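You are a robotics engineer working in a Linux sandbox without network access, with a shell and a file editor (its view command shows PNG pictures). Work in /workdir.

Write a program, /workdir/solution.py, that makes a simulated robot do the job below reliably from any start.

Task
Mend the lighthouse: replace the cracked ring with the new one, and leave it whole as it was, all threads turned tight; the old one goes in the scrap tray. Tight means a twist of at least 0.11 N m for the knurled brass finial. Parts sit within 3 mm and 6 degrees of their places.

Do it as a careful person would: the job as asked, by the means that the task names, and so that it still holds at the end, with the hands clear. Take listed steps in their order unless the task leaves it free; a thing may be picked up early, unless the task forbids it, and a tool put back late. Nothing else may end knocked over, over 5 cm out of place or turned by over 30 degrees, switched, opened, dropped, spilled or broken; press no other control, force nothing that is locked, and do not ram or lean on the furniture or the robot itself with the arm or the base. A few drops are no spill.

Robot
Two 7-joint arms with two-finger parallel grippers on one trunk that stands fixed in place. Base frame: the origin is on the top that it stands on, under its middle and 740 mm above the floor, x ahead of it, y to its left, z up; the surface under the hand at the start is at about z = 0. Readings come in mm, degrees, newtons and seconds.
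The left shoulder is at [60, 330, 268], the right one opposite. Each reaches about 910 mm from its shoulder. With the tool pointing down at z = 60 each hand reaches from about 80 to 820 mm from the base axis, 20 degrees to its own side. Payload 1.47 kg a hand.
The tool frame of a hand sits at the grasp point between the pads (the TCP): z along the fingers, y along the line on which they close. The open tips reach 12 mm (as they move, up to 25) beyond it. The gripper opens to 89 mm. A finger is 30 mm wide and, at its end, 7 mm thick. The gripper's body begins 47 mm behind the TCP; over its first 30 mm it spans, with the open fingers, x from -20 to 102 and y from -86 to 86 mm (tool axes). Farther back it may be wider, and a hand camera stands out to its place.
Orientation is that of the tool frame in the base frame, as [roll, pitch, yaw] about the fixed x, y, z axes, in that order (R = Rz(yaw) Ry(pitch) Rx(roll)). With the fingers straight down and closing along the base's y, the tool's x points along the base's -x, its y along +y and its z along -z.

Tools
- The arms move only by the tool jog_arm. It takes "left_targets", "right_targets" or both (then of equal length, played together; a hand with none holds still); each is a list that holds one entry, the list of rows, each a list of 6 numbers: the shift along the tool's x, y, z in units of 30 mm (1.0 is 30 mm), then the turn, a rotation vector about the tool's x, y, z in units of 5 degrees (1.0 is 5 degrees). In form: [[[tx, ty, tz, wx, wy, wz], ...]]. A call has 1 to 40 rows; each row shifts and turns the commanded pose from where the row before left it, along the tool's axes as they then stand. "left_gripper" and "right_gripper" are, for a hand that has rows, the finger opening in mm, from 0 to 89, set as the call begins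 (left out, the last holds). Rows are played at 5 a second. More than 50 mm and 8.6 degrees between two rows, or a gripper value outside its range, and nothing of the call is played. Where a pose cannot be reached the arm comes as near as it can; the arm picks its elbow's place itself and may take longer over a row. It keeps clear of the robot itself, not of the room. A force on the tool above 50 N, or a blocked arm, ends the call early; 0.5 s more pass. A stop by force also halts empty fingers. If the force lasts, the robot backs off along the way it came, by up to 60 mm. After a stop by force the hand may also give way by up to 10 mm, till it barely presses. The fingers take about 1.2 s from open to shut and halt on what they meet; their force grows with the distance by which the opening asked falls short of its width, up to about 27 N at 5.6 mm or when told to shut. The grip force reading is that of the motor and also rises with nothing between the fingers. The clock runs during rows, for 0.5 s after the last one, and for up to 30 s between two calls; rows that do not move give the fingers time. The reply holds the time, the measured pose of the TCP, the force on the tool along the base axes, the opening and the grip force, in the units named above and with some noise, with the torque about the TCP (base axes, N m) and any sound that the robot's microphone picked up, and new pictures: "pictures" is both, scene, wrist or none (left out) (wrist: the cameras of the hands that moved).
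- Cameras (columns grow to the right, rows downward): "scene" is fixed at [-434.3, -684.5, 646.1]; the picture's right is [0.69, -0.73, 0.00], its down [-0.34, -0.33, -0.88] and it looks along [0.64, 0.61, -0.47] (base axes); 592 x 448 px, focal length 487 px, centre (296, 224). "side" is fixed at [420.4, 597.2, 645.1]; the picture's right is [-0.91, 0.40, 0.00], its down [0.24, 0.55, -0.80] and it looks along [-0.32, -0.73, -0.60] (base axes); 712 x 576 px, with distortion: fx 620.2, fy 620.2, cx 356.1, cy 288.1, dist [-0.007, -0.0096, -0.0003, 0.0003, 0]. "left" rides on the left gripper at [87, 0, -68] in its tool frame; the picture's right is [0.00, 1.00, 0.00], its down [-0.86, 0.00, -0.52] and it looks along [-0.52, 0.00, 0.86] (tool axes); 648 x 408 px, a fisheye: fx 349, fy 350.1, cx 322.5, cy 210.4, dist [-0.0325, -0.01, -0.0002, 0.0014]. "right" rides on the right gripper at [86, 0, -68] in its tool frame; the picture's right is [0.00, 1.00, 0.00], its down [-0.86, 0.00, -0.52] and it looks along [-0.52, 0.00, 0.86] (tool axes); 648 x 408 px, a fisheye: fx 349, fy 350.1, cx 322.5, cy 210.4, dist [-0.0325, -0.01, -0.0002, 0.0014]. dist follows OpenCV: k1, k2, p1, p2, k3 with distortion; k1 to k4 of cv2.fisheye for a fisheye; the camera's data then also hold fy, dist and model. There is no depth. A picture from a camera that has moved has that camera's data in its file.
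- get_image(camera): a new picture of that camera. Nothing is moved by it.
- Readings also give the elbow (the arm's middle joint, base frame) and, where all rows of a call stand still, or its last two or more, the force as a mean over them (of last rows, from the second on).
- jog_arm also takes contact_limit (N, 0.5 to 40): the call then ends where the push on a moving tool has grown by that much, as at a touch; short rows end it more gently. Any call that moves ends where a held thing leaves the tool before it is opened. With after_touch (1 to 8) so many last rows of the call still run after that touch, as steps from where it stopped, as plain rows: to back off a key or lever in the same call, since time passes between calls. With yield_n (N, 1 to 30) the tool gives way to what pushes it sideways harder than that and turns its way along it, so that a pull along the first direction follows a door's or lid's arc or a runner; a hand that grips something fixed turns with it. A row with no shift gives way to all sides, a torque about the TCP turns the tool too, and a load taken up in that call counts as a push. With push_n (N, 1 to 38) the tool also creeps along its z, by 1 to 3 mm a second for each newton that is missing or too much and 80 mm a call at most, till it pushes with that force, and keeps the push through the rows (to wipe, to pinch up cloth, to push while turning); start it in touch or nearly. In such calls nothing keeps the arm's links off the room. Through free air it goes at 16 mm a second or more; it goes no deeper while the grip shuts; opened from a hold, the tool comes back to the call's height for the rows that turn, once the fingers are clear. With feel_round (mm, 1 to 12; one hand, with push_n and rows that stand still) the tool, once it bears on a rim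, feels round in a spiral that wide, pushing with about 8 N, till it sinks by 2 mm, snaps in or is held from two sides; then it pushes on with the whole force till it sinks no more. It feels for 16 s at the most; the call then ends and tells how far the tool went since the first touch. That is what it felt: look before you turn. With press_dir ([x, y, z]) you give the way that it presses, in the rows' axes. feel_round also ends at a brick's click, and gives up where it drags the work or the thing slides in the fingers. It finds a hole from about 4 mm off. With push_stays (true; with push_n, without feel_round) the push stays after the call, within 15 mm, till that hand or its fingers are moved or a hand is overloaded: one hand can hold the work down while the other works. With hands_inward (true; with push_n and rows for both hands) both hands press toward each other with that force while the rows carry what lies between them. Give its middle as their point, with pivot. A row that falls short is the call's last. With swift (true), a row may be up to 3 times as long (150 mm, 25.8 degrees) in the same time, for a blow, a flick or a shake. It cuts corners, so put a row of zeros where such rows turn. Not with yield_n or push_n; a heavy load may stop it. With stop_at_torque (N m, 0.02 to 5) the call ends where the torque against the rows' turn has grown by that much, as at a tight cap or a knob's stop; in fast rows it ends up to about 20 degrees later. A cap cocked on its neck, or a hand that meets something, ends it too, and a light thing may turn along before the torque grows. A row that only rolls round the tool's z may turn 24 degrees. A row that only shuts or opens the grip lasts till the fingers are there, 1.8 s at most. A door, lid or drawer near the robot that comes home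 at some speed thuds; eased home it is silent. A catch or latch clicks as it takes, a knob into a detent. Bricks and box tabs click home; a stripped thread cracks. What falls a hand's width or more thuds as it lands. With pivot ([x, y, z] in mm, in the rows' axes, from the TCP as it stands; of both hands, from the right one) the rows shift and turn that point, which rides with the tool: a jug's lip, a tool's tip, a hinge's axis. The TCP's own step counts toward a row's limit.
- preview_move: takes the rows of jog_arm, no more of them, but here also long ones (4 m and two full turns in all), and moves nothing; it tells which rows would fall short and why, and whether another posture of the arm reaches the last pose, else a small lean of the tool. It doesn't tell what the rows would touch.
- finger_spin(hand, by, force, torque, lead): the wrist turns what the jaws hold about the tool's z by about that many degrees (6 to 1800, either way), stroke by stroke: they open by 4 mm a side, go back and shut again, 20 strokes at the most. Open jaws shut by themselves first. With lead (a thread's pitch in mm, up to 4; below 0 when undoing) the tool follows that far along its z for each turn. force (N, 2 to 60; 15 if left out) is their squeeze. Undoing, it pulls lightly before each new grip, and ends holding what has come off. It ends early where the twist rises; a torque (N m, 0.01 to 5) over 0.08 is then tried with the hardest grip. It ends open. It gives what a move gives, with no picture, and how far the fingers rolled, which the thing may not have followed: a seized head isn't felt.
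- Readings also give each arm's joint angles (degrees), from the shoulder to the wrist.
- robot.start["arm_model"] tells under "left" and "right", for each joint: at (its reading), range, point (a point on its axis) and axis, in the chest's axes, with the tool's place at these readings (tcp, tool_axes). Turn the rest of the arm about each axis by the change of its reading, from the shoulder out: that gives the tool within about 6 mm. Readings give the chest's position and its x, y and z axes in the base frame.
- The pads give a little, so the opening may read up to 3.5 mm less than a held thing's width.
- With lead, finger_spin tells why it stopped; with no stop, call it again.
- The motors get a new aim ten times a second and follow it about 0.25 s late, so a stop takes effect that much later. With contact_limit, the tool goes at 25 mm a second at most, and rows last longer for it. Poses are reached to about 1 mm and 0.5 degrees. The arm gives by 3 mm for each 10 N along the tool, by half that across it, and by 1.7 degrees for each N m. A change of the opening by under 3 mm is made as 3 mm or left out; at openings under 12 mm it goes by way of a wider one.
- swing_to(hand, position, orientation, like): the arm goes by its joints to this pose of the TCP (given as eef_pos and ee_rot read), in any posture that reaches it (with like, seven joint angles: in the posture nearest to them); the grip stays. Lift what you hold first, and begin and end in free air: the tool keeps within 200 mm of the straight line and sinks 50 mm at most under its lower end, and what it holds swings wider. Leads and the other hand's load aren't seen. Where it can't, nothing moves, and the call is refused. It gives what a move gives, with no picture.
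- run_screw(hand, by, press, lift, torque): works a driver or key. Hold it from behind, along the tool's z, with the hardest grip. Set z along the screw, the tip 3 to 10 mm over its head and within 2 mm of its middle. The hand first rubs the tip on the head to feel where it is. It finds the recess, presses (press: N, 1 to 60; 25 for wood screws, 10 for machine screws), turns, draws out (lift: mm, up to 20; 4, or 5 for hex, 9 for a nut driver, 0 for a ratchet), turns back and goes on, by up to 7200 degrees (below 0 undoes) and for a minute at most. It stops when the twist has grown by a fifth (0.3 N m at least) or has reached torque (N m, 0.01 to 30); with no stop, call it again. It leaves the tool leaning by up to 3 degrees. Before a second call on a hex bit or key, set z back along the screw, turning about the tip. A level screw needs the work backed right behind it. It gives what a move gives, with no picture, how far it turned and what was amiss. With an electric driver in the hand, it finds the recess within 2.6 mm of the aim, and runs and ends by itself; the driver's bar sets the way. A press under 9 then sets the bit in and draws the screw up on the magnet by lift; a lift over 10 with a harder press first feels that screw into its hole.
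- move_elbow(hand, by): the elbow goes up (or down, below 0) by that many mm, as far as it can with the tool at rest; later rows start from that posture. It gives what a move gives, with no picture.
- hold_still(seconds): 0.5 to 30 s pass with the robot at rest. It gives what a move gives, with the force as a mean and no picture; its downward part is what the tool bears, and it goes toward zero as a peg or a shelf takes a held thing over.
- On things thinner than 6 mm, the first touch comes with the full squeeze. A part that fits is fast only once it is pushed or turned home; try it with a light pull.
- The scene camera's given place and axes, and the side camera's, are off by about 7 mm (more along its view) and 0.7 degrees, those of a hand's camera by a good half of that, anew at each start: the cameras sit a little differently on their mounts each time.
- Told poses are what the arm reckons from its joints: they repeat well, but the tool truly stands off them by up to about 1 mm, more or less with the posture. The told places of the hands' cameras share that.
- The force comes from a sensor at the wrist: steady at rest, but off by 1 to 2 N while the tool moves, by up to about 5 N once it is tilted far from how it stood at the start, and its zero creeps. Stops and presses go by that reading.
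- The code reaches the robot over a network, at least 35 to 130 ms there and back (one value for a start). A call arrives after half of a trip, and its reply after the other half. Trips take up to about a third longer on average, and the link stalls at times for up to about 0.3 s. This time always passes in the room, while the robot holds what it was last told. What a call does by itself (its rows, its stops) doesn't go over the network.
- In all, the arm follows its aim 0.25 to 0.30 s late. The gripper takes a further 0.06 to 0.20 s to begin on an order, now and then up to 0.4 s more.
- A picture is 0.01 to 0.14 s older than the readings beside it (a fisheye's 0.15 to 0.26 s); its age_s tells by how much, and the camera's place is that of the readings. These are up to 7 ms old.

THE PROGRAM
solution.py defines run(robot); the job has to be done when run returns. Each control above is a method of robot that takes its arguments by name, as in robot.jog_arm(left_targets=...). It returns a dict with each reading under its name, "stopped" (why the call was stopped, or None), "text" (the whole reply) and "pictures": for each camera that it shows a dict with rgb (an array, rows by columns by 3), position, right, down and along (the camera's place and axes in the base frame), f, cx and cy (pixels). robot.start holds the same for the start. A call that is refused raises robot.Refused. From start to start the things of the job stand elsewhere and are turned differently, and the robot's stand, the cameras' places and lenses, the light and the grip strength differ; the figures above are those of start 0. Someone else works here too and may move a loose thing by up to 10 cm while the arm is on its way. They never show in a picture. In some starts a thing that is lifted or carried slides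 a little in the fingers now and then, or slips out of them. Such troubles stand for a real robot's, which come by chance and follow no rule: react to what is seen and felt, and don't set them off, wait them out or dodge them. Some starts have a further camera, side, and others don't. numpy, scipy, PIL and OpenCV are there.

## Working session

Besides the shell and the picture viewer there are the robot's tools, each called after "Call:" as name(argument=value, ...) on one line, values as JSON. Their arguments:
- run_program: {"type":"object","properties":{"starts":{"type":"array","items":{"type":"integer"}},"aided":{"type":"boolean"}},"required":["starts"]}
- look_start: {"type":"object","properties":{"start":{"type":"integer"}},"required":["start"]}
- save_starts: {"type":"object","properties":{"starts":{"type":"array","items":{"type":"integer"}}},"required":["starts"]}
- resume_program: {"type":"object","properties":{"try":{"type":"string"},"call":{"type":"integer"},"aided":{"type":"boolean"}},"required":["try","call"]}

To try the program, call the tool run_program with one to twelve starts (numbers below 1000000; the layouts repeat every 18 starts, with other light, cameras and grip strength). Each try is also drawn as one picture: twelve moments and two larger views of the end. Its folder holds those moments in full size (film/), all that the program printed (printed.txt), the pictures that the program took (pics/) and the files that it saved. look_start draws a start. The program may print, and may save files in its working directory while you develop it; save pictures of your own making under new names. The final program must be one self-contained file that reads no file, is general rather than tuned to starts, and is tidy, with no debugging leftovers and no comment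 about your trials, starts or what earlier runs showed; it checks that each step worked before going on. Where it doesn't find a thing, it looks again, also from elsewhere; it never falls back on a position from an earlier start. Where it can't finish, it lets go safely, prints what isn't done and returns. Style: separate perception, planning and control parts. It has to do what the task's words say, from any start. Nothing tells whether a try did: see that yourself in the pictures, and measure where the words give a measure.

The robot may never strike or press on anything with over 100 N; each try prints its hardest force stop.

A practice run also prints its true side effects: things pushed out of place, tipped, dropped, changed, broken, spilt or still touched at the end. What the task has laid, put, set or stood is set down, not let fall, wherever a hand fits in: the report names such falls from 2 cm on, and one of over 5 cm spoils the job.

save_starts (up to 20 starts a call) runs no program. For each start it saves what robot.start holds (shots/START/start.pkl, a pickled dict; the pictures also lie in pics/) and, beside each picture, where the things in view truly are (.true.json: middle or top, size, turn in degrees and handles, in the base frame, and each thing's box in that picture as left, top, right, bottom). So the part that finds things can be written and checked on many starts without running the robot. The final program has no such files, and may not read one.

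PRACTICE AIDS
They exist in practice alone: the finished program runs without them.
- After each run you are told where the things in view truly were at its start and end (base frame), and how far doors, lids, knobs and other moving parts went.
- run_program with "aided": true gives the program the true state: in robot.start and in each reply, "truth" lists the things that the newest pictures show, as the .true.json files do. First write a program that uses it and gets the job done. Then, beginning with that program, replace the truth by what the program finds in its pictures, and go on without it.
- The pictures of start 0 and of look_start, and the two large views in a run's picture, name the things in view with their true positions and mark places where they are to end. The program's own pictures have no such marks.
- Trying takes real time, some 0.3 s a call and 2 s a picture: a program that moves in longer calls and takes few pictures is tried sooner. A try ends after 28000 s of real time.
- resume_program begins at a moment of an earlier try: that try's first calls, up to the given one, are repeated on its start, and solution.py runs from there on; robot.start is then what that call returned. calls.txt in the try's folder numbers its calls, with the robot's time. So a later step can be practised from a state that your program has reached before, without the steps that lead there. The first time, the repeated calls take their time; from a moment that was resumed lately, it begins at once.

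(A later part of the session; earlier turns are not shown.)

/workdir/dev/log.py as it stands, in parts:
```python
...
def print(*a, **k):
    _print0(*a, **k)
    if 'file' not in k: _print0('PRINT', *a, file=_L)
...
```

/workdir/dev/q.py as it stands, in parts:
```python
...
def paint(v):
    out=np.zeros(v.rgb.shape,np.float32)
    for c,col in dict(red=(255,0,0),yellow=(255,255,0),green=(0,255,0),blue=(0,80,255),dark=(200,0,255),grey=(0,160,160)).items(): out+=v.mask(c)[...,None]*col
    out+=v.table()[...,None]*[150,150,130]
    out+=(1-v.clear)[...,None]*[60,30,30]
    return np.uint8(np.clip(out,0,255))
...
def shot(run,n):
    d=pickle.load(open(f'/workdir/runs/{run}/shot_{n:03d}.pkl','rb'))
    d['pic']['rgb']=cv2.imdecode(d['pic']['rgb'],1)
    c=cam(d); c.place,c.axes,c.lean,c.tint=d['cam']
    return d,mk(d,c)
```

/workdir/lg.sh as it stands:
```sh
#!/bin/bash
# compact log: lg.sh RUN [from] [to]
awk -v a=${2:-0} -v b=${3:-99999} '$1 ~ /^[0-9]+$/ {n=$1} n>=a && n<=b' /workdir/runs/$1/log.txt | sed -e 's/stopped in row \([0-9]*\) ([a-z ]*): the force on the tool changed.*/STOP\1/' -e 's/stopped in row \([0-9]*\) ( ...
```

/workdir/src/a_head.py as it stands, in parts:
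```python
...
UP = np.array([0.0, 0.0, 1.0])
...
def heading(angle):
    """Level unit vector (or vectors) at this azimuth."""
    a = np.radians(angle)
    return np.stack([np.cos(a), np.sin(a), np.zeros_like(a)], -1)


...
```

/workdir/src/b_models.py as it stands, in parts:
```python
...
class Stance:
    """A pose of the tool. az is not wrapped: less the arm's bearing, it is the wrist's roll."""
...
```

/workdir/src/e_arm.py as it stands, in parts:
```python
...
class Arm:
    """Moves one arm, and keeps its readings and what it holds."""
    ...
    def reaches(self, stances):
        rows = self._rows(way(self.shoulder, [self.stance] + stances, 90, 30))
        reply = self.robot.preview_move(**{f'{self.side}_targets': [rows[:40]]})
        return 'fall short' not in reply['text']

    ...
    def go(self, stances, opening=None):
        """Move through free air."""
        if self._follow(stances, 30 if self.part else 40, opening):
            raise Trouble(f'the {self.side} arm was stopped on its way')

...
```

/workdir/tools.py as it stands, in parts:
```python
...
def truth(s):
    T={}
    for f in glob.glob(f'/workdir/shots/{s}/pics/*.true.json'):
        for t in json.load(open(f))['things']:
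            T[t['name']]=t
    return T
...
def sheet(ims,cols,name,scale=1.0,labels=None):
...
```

```bash
cd /workdir && sed -n 124,215p runs/023_start0/log.txt | cut -c1-230
```

```text
STEP 4 bring gallery table after call 123
125 246.4 r go<travel [141.6, -149.8, 195.4] [-179.9, 0.0, 65.8] F [0.1, 0.0, 0.1] T 0.02 op 73.6 0.1 J7 -28.2 
PIC 17 look<take<fetch<bring
   fit blue [ 140.2 -149.7    0. ] 0.76 moved 0.2 err [0.2 0.3 0. ] tilt 0 yaw -90.0
   onrod dark [ 140.2 -150.2   80.8] 0.61 err [ 0.2 -0.2 -1.2] tilt 0 yaw -90.0
128 252.7 r feel<go_in [139.4, -149.5, 106.1] [-179.9, 0.2, 66.3] F [0.2, 0.0, 0.2] T 0.01 op 73.6 0.0 J7 -24.2 
129 253.8 r go<trim [140.1, -150.1, 106.0] [179.9, -0.3, 65.8] F [0.0, -0.1, 0.1] T 0.0 op 73.6 0.0 J7 -23.7 
130 255.5 r set_fingers<take<fetch [140.4, -149.7, 106.1] [179.9, -0.3, 65.8] F [0.2, 0.1, 0.5] T 0.0 op 58.0 26.4 J7 -23.8 
131 256.5 r wait<relieve<come_out<take [140.4, -149.7, 106.1] [179.9, -0.3, 65.8] F [0.2, 0.0, 0.7] T 0.0 op 58.0 26.1 J7 -23.8 
132 261.1 r feel<slide [140.2, -150.3, 193.7] [179.9, -0.3, 65.8] F [0.1, 0.1, 0.0] T 0.0 op 58.0 26.2 J7 -24.2 
134 264.7 r go<travel [259.6, -289.8, 128.8] [179.8, 0.2, 31.4] F [0.2, 0.0, 0.0] T 0.03 op 58.0 25.8 J7 -25.0 
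PIC 18 look<set_down<bring
   held dark [-0.4  0.1 25.1] 0.3 score 0.80 change [-0.6  0.1  1.1] err [0.2 0.4 1.1] tilt 1 yaw -124.0
137 270.9 r feel<go_in [261.1, -288.7, 33.1] [-179.7, 0.3, 31.4] F [0.3, 0.0, -0.1] T 0.02 op 58.0 25.6 J7 -33.4 
138 274.7 r feel<set_down [260.8, -288.6, 32.2] [-179.7, 0.3, 31.4] F [0.1, 0.2, -0.1] T 0.01 op 58.0 26.2 J7 -33.5 
PRINT Trying again: the right arm fell short.
139 276.6 r go<come_out [260.5, -288.8, 130.0] [179.8, 0.1, 31.4] F [-0.1, 0.0, -0.2] T 0.01 op 58.0 26.6 J7 -33.1 
141 278.1 r go<travel [260.5, -290.1, 129.7] [179.8, 0.1, 31.4] F [0.1, 0.0, 0.0] T 0.01 op 58.0 26.4 J7 -33.3 
PIC 19 look<set_down<bring
   held dark [-0.4  0.1 25.1] 0.2 score 0.79 change [-0.  0.  0.] err [-0.1  0.6  0.4] tilt 0 yaw -124.0
144 284.3 r feel<go_in [260.1, -290.1, 31.8] [179.9, 0.4, 31.3] F [0.1, 0.1, 0.0] T 0.02 op 58.0 26.5 J7 -33.5 
145 286.6 r feel<set_down [260.6, -290.0, 24.1] [179.9, 0.3, 31.3] F [0.4, 0.1, 1.4] T 0.01 op 58.0 26.3 J7 -33.6 stopped in row 9 (right hand): the force on the tool changed by as muc
146 287.7 r wait<relieve<set_down<bring [260.4, -290.0, 24.1] [179.9, 0.3, 31.3] F [0.4, 0.2, 1.7] T 0.02 op 58.0 26.5 J7 -33.6 
147 288.9 r relieve<set_down<bring [260.4, -290.1, 24.1] [179.9, 0.4, 31.3] F [0.0, -0.1, 0.7] T 0.01 op 58.0 26.7 J7 -33.6 
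148 290.3 r set_fingers<let_go<set_down [260.5, -290.1, 24.2] [-179.9, 0.4, 31.3] F [-0.1, 0.1, 0.0] T 0.02 op 74.0 0.1 J7 -33.9 
149 291.9 r go<come_out [260.5, -289.7, 130.6] [-179.8, 0.4, 31.4] F [0.1, 0.1, 0.0] T 0.01 op 74.0 0.0 J7 -33.4 
PIC 20 look<set_down<bring
   fit dark [ 260.6 -289.8    0. ] 0.66 moved 1.0 err [0.6 0.2 0. ] tilt 0 yaw -124.0
STEP 5 bring cracked ring tray after call 151
153 296.1 r go<travel [154.5, -117.6, 184.6] [179.9, 0.1, 65.7] F [0.1, 0.2, 0.2] T 0.0 op 88.8 0.0 J7 -30.7 
PIC 21 look<read_windows<fetch<bring
   fit blue [ 140.4 -149.4    0. ] 0.81 moved 0.4 err [0.4 0.6 0. ] tilt 0 yaw -90.0
   windows -0.048965342692462666 0.532 0.109
   windows -0.048965342692462666 0.532 0.109
158 301.9 r go<travel [132.4, -145.5, 199.9] [179.8, -29.7, -23.8] F [-0.1, -0.1, 0.3] T 0.02 op 76.0 0.0 J7 66.4 
PIC 22 look<take<fetch<bring
   fit blue [ 140.4 -149.4    0. ] 0.97 moved 0.1 err [0.4 0.6 0. ] tilt 0 yaw -90.0
   onrod red [ 140.1 -149.4   50.9] 0.93 err [ 0.1  0.6 -1.1] tilt 0 yaw -90.0
161 309.8 r feel<go_in [134.7, -146.5, 81.3] [-179.9, -30.0, -24.0] F [0.1, -0.2, 0.3] T 0.03 op 76.0 0.1 J7 117.4 
162 311.0 r go<trim [132.8, -145.9, 81.4] [-179.8, -30.0, -24.0] F [0.1, -0.3, 0.2] T 0.03 op 76.0 0.1 J7 117.7 
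163 312.8 r set_fingers<take<fetch [132.8, -145.9, 81.5] [-179.8, -30.0, -24.1] F [0.1, -0.3, 0.9] T 0.03 op 52.4 26.4 J7 117.7 
164 313.8 r wait<relieve<come_out<take [132.8, -146.0, 81.5] [-179.8, -30.0, -24.1] F [-0.1, 0.0, 0.3] T 0.02 op 52.4 26.4 J7 117.7 
165 319.6 r feel<slide [132.7, -146.0, 201.5] [-180.0, -30.4, -23.9] F [0.1, -0.2, -0.8] T 0.02 op 52.4 26.8 J7 105.6 
167 325.1 r go<travel [126.7, 99.2, 124.9] [-179.9, -29.9, 103.9] F [0.2, 0.5, -1.0] T 0.03 op 52.4 26.5 J7 -35.3 
PIC 23 look<set_down<bring
   held red [-7.9  0.1 30.3] -30.1 score 0.90 change [-0.4  0.1  0.7] err [-0.5  1.8  0.3] tilt 0 yaw 38.0
   fit grey [107.3 158.5   0. ] 0.87 moved 3.6 err [ 1.3 -1.5  0. ] tilt None yaw -55.0
170 327.6 r go<trim [122.0, 99.6, 124.3] [-179.9, -29.9, 103.9] F [0.6, 0.2, -1.0] T 0.05 op 52.4 26.3 J7 -34.8 
171 333.4 r feel<go_in [109.1, 150.9, 42.3] [180.0, -30.6, 104.1] F [0.4, 0.3, -0.9] T 0.04 op 52.4 26.3 J7 -107.3 
172 336.0 r feel<set_down [108.5, 151.5, 33.8] [179.7, -30.2, 104.2] F [0.7, -0.1, 0.3] T 0.05 op 52.4 26.3 J7 -108.3 stopped in row 10 (right hand): the force on the tool changed by as mu
173 337.1 r wait<relieve<set_down<bring [108.9, 151.0, 33.9] [179.7, -30.2, 104.2] F [0.7, 0.2, 0.0] T 0.05 op 52.4 27.1 J7 -108.4 
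174 338.5 r set_fingers<let_go<set_down [108.9, 151.0, 33.8] [179.7, -30.2, 104.2] F [0.6, 0.3, -0.1] T 0.06 op 63.6 0.1 J7 -108.4 
175 340.1 r go<come_out [122.3, 99.5, 124.9] [-179.7, -29.9, 103.9] F [0.4, 0.6, -0.3] T 0.05 op 63.6 0.0 J7 -62.1 
PIC 24 look<set_down<bring
   fit red [107.  159.1   4. ] 0.87 moved 0.2 err [1.  0.1 0. ] tilt 0 yaw 39.0
STEP 6 bring new ring rod after call 177
179 344.9 r go<travel [129.1, -0.8, 130.0] [-179.7, -0.1, 23.5] F [0.2, 0.3, -0.1] T 0.01 op 88.3 0.1 J7 51.0 
PIC 25 look<read_windows<fetch<bring
   fit red [ 93.5 -12.6   0. ] 0.93 moved 4.0 err [0.5 0.4 0. ] tilt 0 yaw -164.0
   windows 15.999792829861173 0.661 0.0
   windows 15.999792829861173 0.661 0.0
184 352.4 r go<travel [152.4, -29.3, 120.6] [-179.8, -29.9, 163.5] F [0.4, 0.5, -0.2] T 0.06 op 75.6 0.2 J7 -104.3 
PIC 26 look<take<fetch<bring
   fit red [ 94.  -12.6   0. ] 0.84 moved 0.5 err [1.  0.4 0. ] tilt 0 yaw -164.0
187 359.0 r feel<go_in [101.1, -14.9, 29.0] [-179.8, -29.9, 163.9] F [0.3, 0.3, -0.1] T 0.05 op 75.6 0.1 J7 -112.1 
PIC 27 look<take<fetch<bring
   fit red [ 88.6 -20.6   0. ] 0.00 moved 9.6 err [-4.4 -7.6  0. ] tilt 0 yaw -164.0
PRINT Trying again: the new ring is not where it was.
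190 361.6 r set_fingers<back_off [101.1, -14.9, 29.0] [-179.8, -29.9, 163.9] F [0.4, 0.3, -0.1] T 0.05 op 87.6 0.1 J7 -112.1 
191 363.4 r go<come_out [153.0, -30.1, 120.6] [179.7, -29.9, 164.3] F [0.2, 0.8, 0.2] T 0.07 op 87.6 0.1 J7 -106.0 
193 367.3 r go<travel [164.0, -11.4, 345.4] [-180.0, 0.0, 71.9] F [0.1, 0.3, 0.1] T 0.01 op 87.6 0.0 J7 2.5 
PIC 28 look<find<bring
   fit red [ 93.6 -12.4   0. ] 0.91 moved 6.6 err [0.6 0.6 0. ] tilt 0 yaw -164.0
197 370.9 r go<travel [48.0, -51.6, 344.4] [179.9, 0.1, 112.3] F [0.2, 0.1, 0.2] T 0.01 op 87.6 0.1 J7 -19.8 
PIC 29 look<find<bring
201 374.8 r go<travel [58.4, 47.8, 344.9] [-179.8, 0.1, 70.5] F [0.1, 0.1, 0.2] T 0.02 op 87.6 0.0 J7 17.7 
PIC 30 look<find<bring
   fit red [ 92.7 -13.1   0. ] 0.86 moved 4.8 err [-0.3 -0.1  0. ] tilt 0 yaw -164.0
205 379.0 r go<travel [127.6, -10.7, 129.7] [179.9, -0.2, 3.9] F [0.3, 0.0, 0.0] T 0.02 op 87.6 0.0 J7 70.8 
PIC 31 look<read_windows<fetch<bring
   fit red [ 93.2 -12.6   0. ] 0.92 moved 0.7 err [0.2 0.4 0. ] tilt 0 yaw -164.0
   windows 15.63753129115112 0.635 0.0
   windows 15.63753129115112 0.635 0.0
210 386.9 r go<travel [152.3, -29.5, 120.2] [-179.9, -30.2, 164.0] F [0.2, 0.3, 0.0] T 0.04 op 75.6 0.1 J7 -96.3 
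PIC 32 look<take<fetch<bring
   fit red [ 93.9 -12.7   0. ] 0.83 moved 0.7 err [0.9 0.3 0. ] tilt 0 yaw -164.0
213 393.3 r feel<go_in [101.6, -14.8, 29.9] [-179.9, -30.2, 163.9] F [0.2, 0.4, 0.2] T 0.04 op 75.6 0.0 J7 -98.9 
PIC 33 look<take<fetch<bring
   fit red [ 96.2 -17.4   0. ] 0.00 moved 5.3 err [ 3.2 -4.4  0. ] tilt 0 yaw -164.0
PRINT Trying again: the new ring is not where it was.
216 395.6 r set_fingers<back_off [101.6, -14.9, 29.8] [-179.9, -30.2, 163.9] F [0.3, 0.2, 0.2] T 0.04 op 87.6 0.0 J7 -98.9 
217 397.2 r go<come_out [152.6, -30.3, 120.7] [-180.0, -30.1, 163.9] F [0.4, 0.2, -0.2] T 0.04 op 87.6 0.1 J7 -96.8 
```

```bash
cd /workdir && ls runs/023_start0/ | head -30; ls runs/023_start0/pics | head; ls runs/023_start0/pics | wc -l; cat > dev/q10.py <<'E'
exec(open('/workdir/dev/q.py').read())
run=sys.argv[1]; ims=[]
for n in map(int,sys.argv[2:]):
    d,v=shot(run,n); print(n,d['tag'],v.white,v.origin)
    ims+= [v.rgb,paint(v)]
sheet(ims,2,'a',1.0)
E
python3 dev/q10.py 023_start0 26 27
```

```text
calls.txt
film
film.png
log.txt
pics
printed.txt
shot_000.pkl
shot_001.pkl
shot_002.pkl
shot_003.pkl
shot_004.pkl
shot_005.pkl
shot_006.pkl
shot_007.pkl
shot_008.pkl
shot_009.pkl
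shot_010.pkl
shot_011.pkl
shot_012.pkl
shot_013.pkl
shot_014.pkl
shot_015.pkl
shot_016.pkl
shot_017.pkl
shot_018.pkl
shot_019.pkl
shot_020.pkl
shot_021.pkl
shot_022.pkl
shot_023.pkl
000_left.json
000_left.png
000_right.json
000_right.png
000_scene.json
000_scene.png
000_side.json
000_side.png
008_left.json
008_left.png
148
26 look<take<fetch<bring [148.67 133.47 112.28] [152.3 -29.3 120.6]
27 look<take<fetch<bring [115.39 102.63  85.81] [101.1 -14.9  29. ]
```

View /workdir/v/a.png

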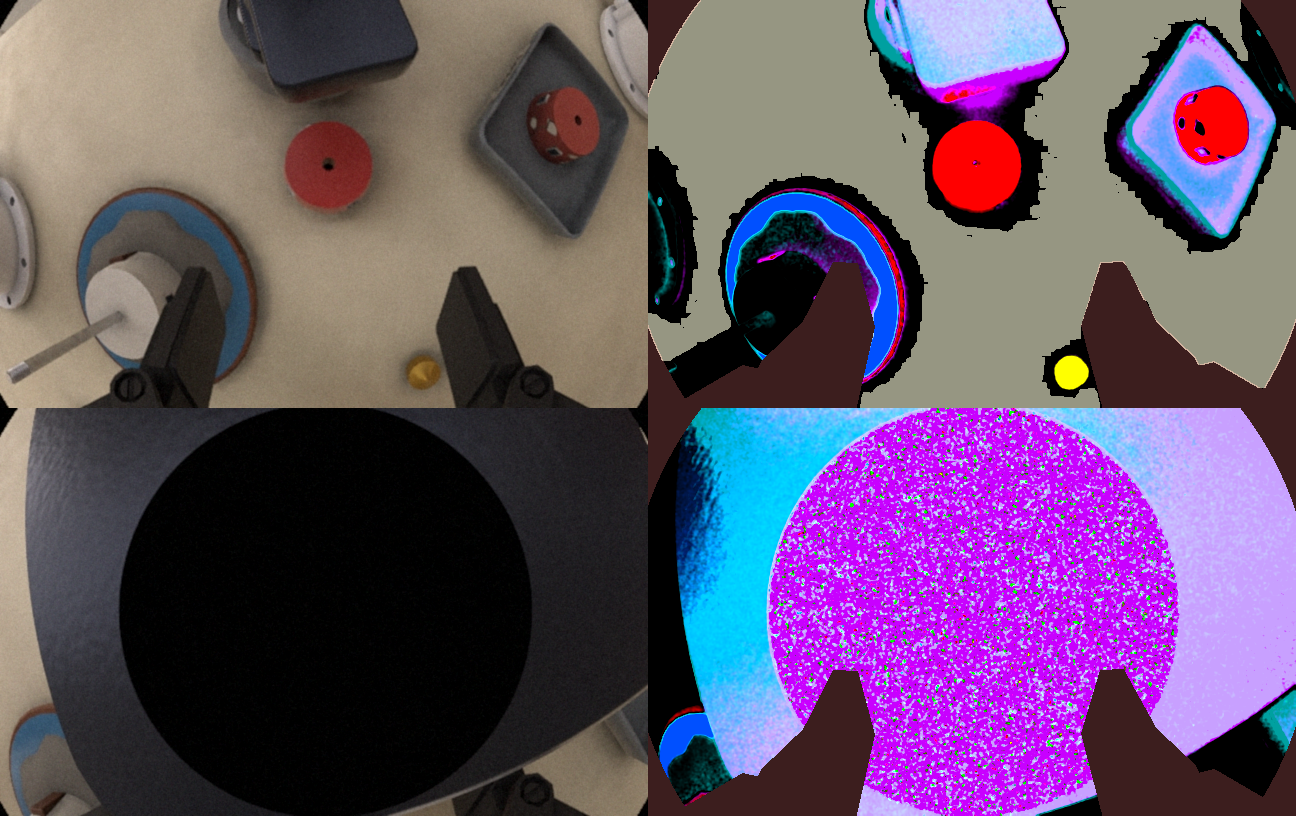

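```bash
cd /workdir && for s in 5 7 11 12 13; do echo "=== $s"; W=200 ./lg.sh 023_start$s | grep -B7 -A3 "PRINT Trying" ; done
```

```text
=== 5
159 308.4 r feel<slide [182.5,-99.8,199.9] [-30.1,0.4] F [-0.2,0.2,-1.3] T -0.05 op 52.0 27.7 
161 313.0 r go<travel [241.8,198.8,123.8] [-29.6,125.9] F [-0.4,-0.4,-0.5] T -0.01 op 52.0 26.9 
PIC 21 look<set_down
   held red [-8.6 -0.1 30.1] -31.5 score 0.88 change [-1.1 -0.1 -0.1] err [-1.4 -0.4 -0.1] tilt 2 yaw 36.0
   fit grey [205.8 243.1   0. ] 0.80 moved 4.9 err [-0.2 -1.9  0. ] tilt None yaw -118.0
164 315.5 r go<trim [243.1,191.3,124.0] [-31.7,125.5] F [-0.5,0.1,-0.8] T 0.0 op 52.0 27.3 
165 318.7 r feel<go_in [226.8,216.4,76.3] [-31.7,125.7] F [-0.5,0.1,-0.7] T -0.01 op 52.0 27.0 
PRINT Trying again: the right arm fell short.
166 320.1 r go<come_out [241.8,192.1,123.7] [-31.7,125.8] F [-0.3,0.2,-0.6] T 0.01 op 52.0 27.6 
167   preview no: right hand would fall short: row 3,4,5,6 (row 3: joint 1 at its end (1 is at the shoulder); short by 47.0 mm and 0.0 degrees; another posture of th
168   preview no: right hand would fall short: row 2,3,4,5,6 (row 2: joint 1 at its end (1 is at the shoulder); short by 27.0 mm and 0.0 degrees; another posture of
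--
279 446.6 l wait<relieve<slide<thread_on [183.6,-93.8,174.1] [-30.3,-50.6] F [0.5,0.3,-0.5] T -0.02 op 52.0 27.0 
280 449.4 l feel<slide [184.0,-93.5,163.6] [-30.2,-50.9] F [0.1,0.2,-0.7] T -0.01 op 52.0 27.1 
281 450.3 l feel<slide [184.1,-93.6,163.4] [-30.3,-50.7] F [0.3,0.5,-0.8] T 0.0 op 52.0 27.0 STOP2
282 451.4 l wait<relieve<slide<thread_on [184.2,-93.5,163.4] [-30.3,-50.7] F [0.3,0.3,-0.5] T -0.01 op 52.0 26.7 
283 452.4 l feel<slide [184.3,-93.3,163.1] [-30.3,-50.8] F [0.3,0.3,-0.9] T -0.01 op 52.0 26.4 STOP2
284 453.4 l wait<relieve<slide<thread_on [184.2,-93.5,163.7] [-30.2,-50.8] F [1.7,2.2,-1.1] T 0.01 op 52.0 26.7 
285 454.6 l relieve<slide<thread_on [184.2,-93.4,163.7] [-30.3,-50.8] F [0.5,0.6,-0.7] T -0.01 op 52.0 27.0 
PRINT Trying again: the new ring does not come down on its seat.
286 455.7 l wait<relieve<come_out<back_off [184.2,-93.4,163.6] [-30.3,-50.8] F [0.4,0.2,-0.9] T -0.01 op 52.0 27.0 
287 458.2 l feel<slide [183.6,-93.4,199.6] [-30.3,-50.8] F [0.3,0.1,-0.7] T -0.02 op 52.0 27.0 
289 459.7 l go<travel [183.7,-93.3,199.4] [-30.3,-50.8] F [0.3,0.1,-0.8] T -0.02 op 52.0 26.8 
--
PIC 42 look<thread_on
   fit blue [ 189.6 -100.4    0. ] 0.76 moved 0.3 err [-0.4 -0.4  0. ] tilt 0 yaw -90.0
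   onrod dark [ 189.8 -101.3   80.9] 0.61 err [-0.2 -1.3 -1.1] tilt 0 yaw -89.0
STEP 8 bring lantern rod after call 329
332 527.3 r go<travel [310.1,-39.8,144.4] [-0.3,9.5] F [0.0,0.6,0.2] T -0.01 op 50.8 0.1 
PIC 43 look<take
   fit yellow [308.9 -40.    0. ] 0.25 moved 1.1 err [-1.1 -1.   0. ] tilt 0 yaw -101.0
PRINT Trying again: the lantern is not where it was.
336 530.9 r go<travel [380.6,-40.1,345.3] [0.1,42.0] F [0.2,0.9,0.1] T 0.0 op 88.8 0.1 
PIC 44 look<find
340 534.2 r go<travel [274.3,20.4,344.9] [0.1,58.7] F [0.1,0.7,0.2] T -0.01 op 88.8 0.0 
=== 7
   fit blue [139.8 -49.5   0. ] 0.79 moved 0.2 err [-0.2  0.5  0. ] tilt 0 yaw -90.0
270 473.2 r go<trim [139.4,-49.4,175.4] [0.1,74.3] F [-0.5,0.3,0.2] T 0.01 op 47.6 26.8 
271 477.0 r feel<slide [139.5,-48.9,159.1] [0.0,74.3] F [-0.6,0.1,0.2] T 0.01 op 47.6 26.9 
272 477.9 r feel<slide [139.6,-48.9,158.7] [-0.1,74.3] F [-0.8,-0.1,0.2] T 0.01 op 47.6 26.8 STOP2
273 479.0 r wait<relieve<slide<thread_on [139.5,-48.8,158.6] [0.2,74.3] F [-0.7,0.2,0.0] T 0.01 op 47.6 26.9 
274 480.0 r feel<slide [139.7,-49.1,158.5] [-0.1,74.3] F [-0.7,0.4,-0.1] T 0.01 op 47.6 26.3 STOP2
275 481.1 r wait<relieve<slide<thread_on [139.7,-49.0,158.5] [0.0,74.3] F [-0.5,0.1,-0.1] T 0.01 op 47.6 26.4 
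PRINT Trying again: the roof does not come down on its seat.
276 482.1 r wait<relieve<come_out<back_off [139.7,-49.0,158.6] [-0.1,74.3] F [-0.6,0.0,0.1] T 0.01 op 47.6 27.2 
277 484.7 r feel<slide [139.8,-49.9,194.6] [-0.1,74.3] F [-0.6,0.0,0.1] T 0.0 op 47.6 27.2 
279 486.1 r go<travel [139.6,-48.6,194.4] [0.2,74.3] F [-0.7,0.1,0.0] T 0.0 op 47.6 26.3 
--
284 492.0 r feel<slide [140.4,-49.4,168.5] [-0.6,74.0] F [-0.6,0.2,-0.1] T 0.01 op 47.6 26.7 STOP9
285 493.1 r wait<relieve<slide<thread_on [140.4,-49.3,168.5] [-0.6,74.0] F [-0.4,0.2,0.1] T 0.01 op 47.6 27.1 
286 495.9 r feel<slide [140.3,-49.8,158.9] [-0.5,74.0] F [-0.7,0.3,0.1] T 0.0 op 47.6 27.0 
287 496.8 r feel<slide [140.3,-49.5,158.5] [-0.6,74.0] F [-1.0,0.3,0.2] T 0.0 op 47.6 26.5 STOP2
288 497.9 r wait<relieve<slide<thread_on [140.3,-49.5,158.6] [-0.6,74.0] F [-0.8,0.2,0.1] T 0.0 op 47.6 26.5 
289 498.9 r feel<slide [140.4,-49.4,158.5] [-0.6,74.0] F [-0.9,0.5,-0.1] T 0.0 op 47.6 26.5 STOP2
290 499.9 r wait<relieve<slide<thread_on [140.4,-49.4,158.5] [-0.6,74.0] F [-0.6,0.3,0.2] T 0.0 op 47.6 26.8 
PRINT Trying again: the roof does not come down on its seat.
291 501.0 r wait<relieve<come_out<back_off [140.4,-49.4,158.5] [-0.6,74.0] F [-0.9,0.3,-0.1] T 0.0 op 47.6 26.6 
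292 503.6 r feel<slide [140.2,-49.4,194.7] [-0.2,74.0] F [-0.6,0.1,0.1] T 0.0 op 47.6 26.8 
294 504.9 r go<travel [140.0,-49.5,194.5] [-0.4,74.5] F [-0.7,0.1,-0.3] T 0.0 op 47.6 26.7 
=== 11
186 350.2 l wait<relieve<slide<thread_on [235.4,-43.7,174.2] [-30.5,-58.5] F [0.0,0.0,0.2] T 0.01 op 52.1 27.0 
187 353.0 l feel<slide [235.2,-43.5,164.4] [-30.5,-58.9] F [-0.1,-0.4,0.0] T 0.04 op 52.1 26.9 
188 354.0 l feel<slide [235.3,-43.5,164.0] [-30.6,-58.9] F [0.0,-0.6,-0.2] T 0.02 op 52.1 27.5 STOP2
189 355.2 l wait<relieve<slide<thread_on [235.4,-43.4,163.7] [-30.5,-58.9] F [0.1,-0.5,-0.3] T 0.01 op 52.1 27.3 
190 356.1 l feel<slide [235.4,-43.4,163.3] [-30.4,-58.7] F [0.0,0.1,-0.2] T 0.03 op 52.1 27.0 STOP2
191 357.1 l wait<relieve<slide<thread_on [235.3,-43.5,163.9] [-30.6,-58.5] F [1.3,2.1,-0.3] T 0.05 op 52.1 27.6 
192 358.4 l relieve<slide<thread_on [235.3,-43.4,163.8] [-30.7,-58.5] F [0.1,0.4,0.2] T 0.02 op 52.1 27.2 
PRINT Trying again: the new ring does not come down on its seat.
193 359.4 l wait<relieve<come_out<back_off [235.3,-43.4,163.8] [-30.7,-58.5] F [0.1,0.1,0.5] T 0.02 op 52.1 27.3 
194 362.0 l feel<slide [234.9,-43.5,200.1] [-30.4,-58.8] F [0.1,-0.4,-0.1] T 0.02 op 52.1 27.6 
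196 363.4 l go<travel [234.9,-43.4,199.6] [-30.4,-58.7] F [-0.2,-0.5,0.2] T 0.04 op 52.1 27.3 
=== 12
   fit blue [ 190.3 -100.1    0. ] 0.85 moved 0.4 err [ 0.3 -0.1  0. ] tilt 0 yaw -90.0
215 393.5 r go<trim [190.9,-98.8,176.0] [-0.1,50.2] F [-0.3,0.1,0.6] T 0.02 op 57.6 24.8 
216 397.3 r feel<slide [190.7,-98.9,159.5] [-0.1,50.2] F [-0.1,0.3,0.5] T 0.03 op 57.6 24.6 
217 398.3 r feel<slide [190.6,-98.9,158.6] [-0.1,50.2] F [0.0,0.6,0.3] T 0.01 op 57.6 24.2 STOP2
218 399.4 r wait<relieve<slide<thread_on [190.6,-98.9,158.5] [-0.1,50.2] F [0.2,0.5,0.3] T 0.01 op 57.6 24.1 
219 400.4 r feel<slide [190.6,-98.9,158.3] [-0.1,50.2] F [-0.3,-0.2,0.7] T 0.01 op 57.6 24.3 STOP2
220 401.4 r wait<relieve<slide<thread_on [190.6,-98.9,158.3] [-0.1,50.2] F [-0.1,-0.3,0.7] T 0.01 op 57.6 24.6 
PRINT Trying again: the gallery does not come down on its seat.
221 402.5 r wait<relieve<come_out<back_off [190.6,-98.9,158.3] [-0.1,50.2] F [-0.1,-0.2,0.7] T 0.01 op 57.6 24.6 
222 405.1 r feel<slide [190.1,-99.0,195.1] [-0.3,50.2] F [0.1,0.1,0.7] T 0.0 op 57.6 24.7 
224 406.5 r go<travel [191.2,-99.3,194.9] [0.4,50.7] F [-0.2,0.3,0.6] T 0.02 op 57.6 24.6 
--
227 408.9 r go<trim [190.2,-98.5,177.1] [-0.1,50.2] F [-0.3,0.6,0.9] T 0.02 op 57.6 24.8 
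228 410.2 r go<trim [191.2,-98.8,175.9] [-0.1,50.7] F [-0.3,0.3,0.6] T 0.02 op 57.6 24.6 
229 414.0 r feel<slide [191.1,-99.0,158.9] [-0.1,50.7] F [-0.1,0.2,0.9] T 0.02 op 57.6 24.1 
230 414.9 r feel<slide [191.0,-99.1,158.6] [-0.1,50.7] F [0.1,-0.2,0.6] T 0.0 op 57.6 24.5 STOP2
231 416.0 r wait<relieve<slide<thread_on [191.0,-99.0,158.6] [-0.1,50.7] F [-0.2,-0.2,0.5] T 0.0 op 57.6 24.4 
232 417.0 r feel<slide [191.0,-99.0,158.4] [-0.1,50.7] F [-0.4,-0.3,0.7] T 0.01 op 57.6 24.8 STOP2
233 418.0 r wait<relieve<slide<thread_on [191.0,-99.0,158.4] [0.0,50.7] F [-0.5,-0.6,0.5] T 0.01 op 57.6 24.4 
PRINT Trying again: the gallery does not come down on its seat.
234 419.1 r wait<relieve<come_out<back_off [191.0,-99.0,158.4] [0.0,50.7] F [-0.3,0.0,0.7] T 0.01 op 57.6 24.7 
235 421.7 r feel<slide [191.2,-99.1,195.2] [-0.1,50.7] F [0.0,0.3,0.8] T 0.01 op 57.6 24.5 
237 423.1 r go<travel [191.2,-99.1,195.1] [0.4,50.7] F [0.2,0.6,0.9] T 0.01 op 57.6 24.4 
=== 13
157 308.8 r wait<relieve<come_out<take [181.6,-51.7,82.3] [-30.1,15.0] F [0.0,0.4,0.4] T -0.02 op 52.0 24.6 
158 311.8 r feel<slide [182.4,-51.7,129.7] [-30.0,15.0] F [-0.6,0.0,-0.9] T -0.01 op 52.0 24.4 STOP12
159 312.9 r wait<relieve<slide<come_out [182.3,-51.7,129.7] [-30.0,15.0] F [-0.5,-0.1,-0.7] T 0.0 op 52.0 25.2 
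160 314.7 r feel<slide [182.5,-51.6,136.8] [-30.0,15.0] F [-0.7,0.3,-0.8] T -0.02 op 52.0 24.4 STOP6
161 315.8 r wait<relieve<slide<come_out [182.5,-51.6,136.8] [-30.0,15.0] F [-0.4,0.3,-0.9] T -0.02 op 52.0 25.0 
162 316.8 r feel<slide [182.5,-51.6,136.9] [-30.0,15.0] F [-0.6,0.5,-1.2] T -0.02 op 52.0 24.4 STOP2
163 317.9 r wait<relieve<slide<come_out [182.5,-51.6,136.9] [-30.0,15.0] F [-0.6,0.2,-1.2] T -0.01 op 52.0 23.9 
PRINT Trying again: the cracked ring does not come off the rod.
165 321.9 r go<travel [250.9,109.1,124.9] [-29.8,66.3] F [0.0,0.1,-0.7] T 0.0 op 52.0 24.4 
PIC 22 look<set_down
   held red [-7.7 -0.  30.7] -29.8 score 0.89 change [-0.1 -0.   0.2] err [ 0.2 -1.1  0.6] tilt 0 yaw -39.0
```

```bash
cd /workdir
cat > dev/e20.py <<'E'


def run(robot):
    import json
    arm = Arm(robot, 'right'); out = []
    def rec(tag):
        r = arm.reply
        out.append(dict(tag=tag, p=r['right_eef_pos'], rot=r['right_ee_rot'], j=r['right_joint angles'], e=r['right_elbow']))
        print(tag, r['right_joint angles'], np.round(np.array(r['right_elbow']) - arm.shoulder), r['stopped'] or '')
    def st(reach, z, roll, tilt, b=0): return Stance(arm.shoulder + reach * heading(np.array(float(b))) + z * UP, b + roll, tilt)
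    arm.go([st(340, 345, 0, 0)]); rec('home')
    for tilt in (0, -30):
        for reach in (450, 340, 260, 200):
            for z in (345, 200, 50):
                if tilt and z == 345 and reach < 300: continue
                for roll in ((0, 90, 135, 0, -90, -135, 0) if tilt == 0 else (0, 45, 90, 130, 45, 0, -45, -90, -130, -45, 0)):
                    s = st(reach, z, roll, tilt)
                    if not arm.reaches([s]):
                        print('no', (tilt, reach, z, roll)); continue
                    try: arm.go([s])
                    except Trouble as t: print(t, arm.reply['text'][:200])
                    rec((tilt, reach, z, roll))
    json.dump(out, open('elbow.json', 'w'))
E
cat src/a_head.py src/b_models.py src/c_see.py src/d_plan.py src/e_arm.py dev/e20.py > solution.py; python3 -c "
from tools import *
for n,t in truth(6).items(): print(n,t.get('centre',t.get('top')))"
```

```text
new ring [270.0, 378.0, 15.0]
railed gallery [240.0, 250.0, 92.0]
lighthouse lantern [240.0, 250.0, 103.0]
lighthouse roof [240.0, 250.0, 127.0]
knurled brass finial [240.0, 250.0, 148.0]
cracked ring [240.0, 250.0, 67.0]
mayak scrap [210.0, 540.0, 4.0]
leaflet [467.0, -3.0, 133.0]
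scrap tray [210.0, 540.0, 13.0]
lighthouse rock [240.0, 250.0, 73.0]
glue bottle [645.0, 650.0, 60.0]
```

Call:
run_program(starts=[6])

```text
start 6: the program ran to its end; ended at 518 s after 372 calls; force stops 0; side effects: none; picture: runs/024_start6/film.png
truly, at the start (base frame, mm): new ring middle [270.0, 378.0, 15.0], turned 126.0 degrees; railed gallery middle [240.0, 250.0, 92.0], turned -90.0 degrees; lighthouse lantern middle [240.0, 250.0, 103.0], turned -90.0 degrees; lighthouse roof middle [240.0, 250.0, 127.0], turned -90.0 degrees; knurled brass finial middle [240.0, 250.0, 148.0], turned -90.0 degrees; cracked ring middle [240.0, 250.0, 67.0], turned -90.0 degrees; mayak scrap top [210.0, 540.0, 4.0], turned -85.0 degrees; leaflet middle [467.0, -3.0, 133.0], turned -78.0 degrees; scrap tray middle [210.0, 540.0, 13.0], turned -85.0 degrees; lighthouse rock middle [240.0, 250.0, 73.0], turned -90.0 degrees; glue bottle middle [645.0, 650.0, 60.0], turned -90.0 degrees
truly, at the end (base frame, mm): new ring middle [270.0, 378.0, 15.0], turned 126.0 degrees; railed gallery middle [240.0, 250.0, 92.0], turned -90.0 degrees; lighthouse lantern middle [240.0, 250.0, 103.0], turned -90.0 degrees; lighthouse roof middle [240.0, 250.0, 127.0], turned -90.0 degrees; knurled brass finial middle [240.0, 250.0, 148.0], turned -90.0 degrees; cracked ring middle [240.0, 250.0, 67.0], turned -90.0 degrees; mayak scrap top [210.0, 540.0, 4.0], turned -85.0 degrees; scrap tray middle [210.0, 540.0, 13.0], turned -85.0 degrees; leaflet middle [487.0, 0.0, 133.0], turned -73.0 degrees; lighthouse rock middle [240.0, 250.0, 73.0], turned -90.0 degrees; glue bottle middle [645.0, 650.0, 60.0], turned -90.0 degrees
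, -62.9] [-12. -77. 555.] 
(-30, 260, 200, -90) [58.6, -0.1, -30.2, 132.6, 151.1, -65.9, -45.3] [ 46.  24. 561.] 
(-30, 260, 200, -130) [51.5, 14.5, -40.1, 118.8, 170.3, -73.8, -35.0] [ 96.  67. 542.] 
(-30, 260, 200, -45) [66.2, -23.7, -24.8, 151.8, 132.1, -59.6, -62.9] [-10. -77. 556.] 
(-30, 260, 200, 0) [70.4, -55.0, -31.7, 162.1, 122.2, -58.5, -106.1] [ -46. -211.  473.] 
(-30, 260, 50, 0) [-18.8, -20.2, 38.9, 170.9, 147.0, 3.7, -125.2] [-49.  51. 557.] 
the right arm fell short t: 480.3
left_eef_pos: [386.3, 472.1, 325.4]
left_ee_rot: [-180.0, 0.0, -180.0]
left_contact_force: [-0.4, -0.1, 0.4]
left_ft_torque: [0.02, -0.06, -0.01]
left_opening: 88.9
left_finger_force: 0.1
lef
(-30, 260, 50, 45) [38.3, -26.1, -35.8, 174.1, 107.6, -1.6, -135.2] [-52. -80. 550.] 
no (-30, 260, 50, 90)
no (-30, 260, 50, 130)
(-30, 260, 50, 45) [67.6, -53.1, -74.3, 166.1, 107.2, -28.3, -167.7] [ -39. -228.  455.] 
(-30, 260, 50, 0) [-7.9, -16.6, 14.8, 167.6, 169.5, 1.4, -161.5] [-33.  18. 563.] 
no (-30, 260, 50, -45)
no (-30, 260, 50, -90)
no (-30, 260, 50, -130)
no (-30, 260, 50, -45)
(-30, 260, 50, 0) [-7.0, -16.6, 14.0, 167.7, 168.5, 1.4, -161.1] [-33.  17. 563.] 
(-30, 200, 200, 0) [32.0, -56.8, -6.9, 164.1, 154.3, -47.7, -140.0] [-181. -120.  472.] 
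(-30, 200, 200, 45) [69.1, -84.7, -38.9, 161.3, 134.4, -69.8, -167.3] [ -72. -281.  336.] 
no (-30, 200, 200, 90)
no (-30, 200, 200, 130)
(-30, 200, 200, 45) [68.9, -84.4, -38.5, 161.3, 134.6, -69.7, -166.8] [ -73. -280.  338.] 
(-30, 200, 200, 0) [51.6, -59.9, -12.3, 166.5, 141.8, -55.7, -119.5] [-133. -186.  459.] 
(-30, 200, 200, -45) [32.9, -31.4, 9.9, 157.5, 149.5, -55.7, -75.4] [-96. -51. 545.] 
(-30, 200, 200, -90) [21.3, -10.2, 12.4, 143.3, 155.1, -65.9, -42.7] [ -5.  10. 565.] 
(-30, 200, 200, -130) [13.7, 1.8, 6.3, 132.0, 164.7, -73.5, -22.0] [ 59.  20. 559.] 
(-30, 200, 200, -45) [33.3, -31.4, 9.9, 157.8, 149.2, -55.7, -75.1] [-96. -52. 545.] 
(-30, 200, 200, 0) [51.1, -60.3, -12.1, 166.7, 142.1, -55.4, -119.7] [-135. -185.  458.] 
no (-30, 200, 50, 0)
no (-30, 200, 50, 45)
no (-30, 200, 50, 90)
no (-30, 200, 50, 130)
no (-30, 200, 50, 45)
no (-30, 200, 50, 0)
(-30, 200, 50, -45) [56.9, -0.2, 5.2, 175.0, 115.1, -32.0, -9.2] [ 24.  46. 561.] 
(-30, 200, 50, -90) [41.9, 14.9, -2.1, 149.9, 144.8, -40.9, -18.4] [ 95.  83. 538.] 
(-30, 200, 50, -130) [29.1, 23.6, -9.0, 135.1, 165.9, -49.3, -17.8] [148.  73. 516.] 
(-30, 200, 50, -45) [55.9, 0.5, 6.4, 174.9, 114.3, -31.8, -8.4] [ 26.  49. 561.] 
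no (-30, 200, 50, 0)
```

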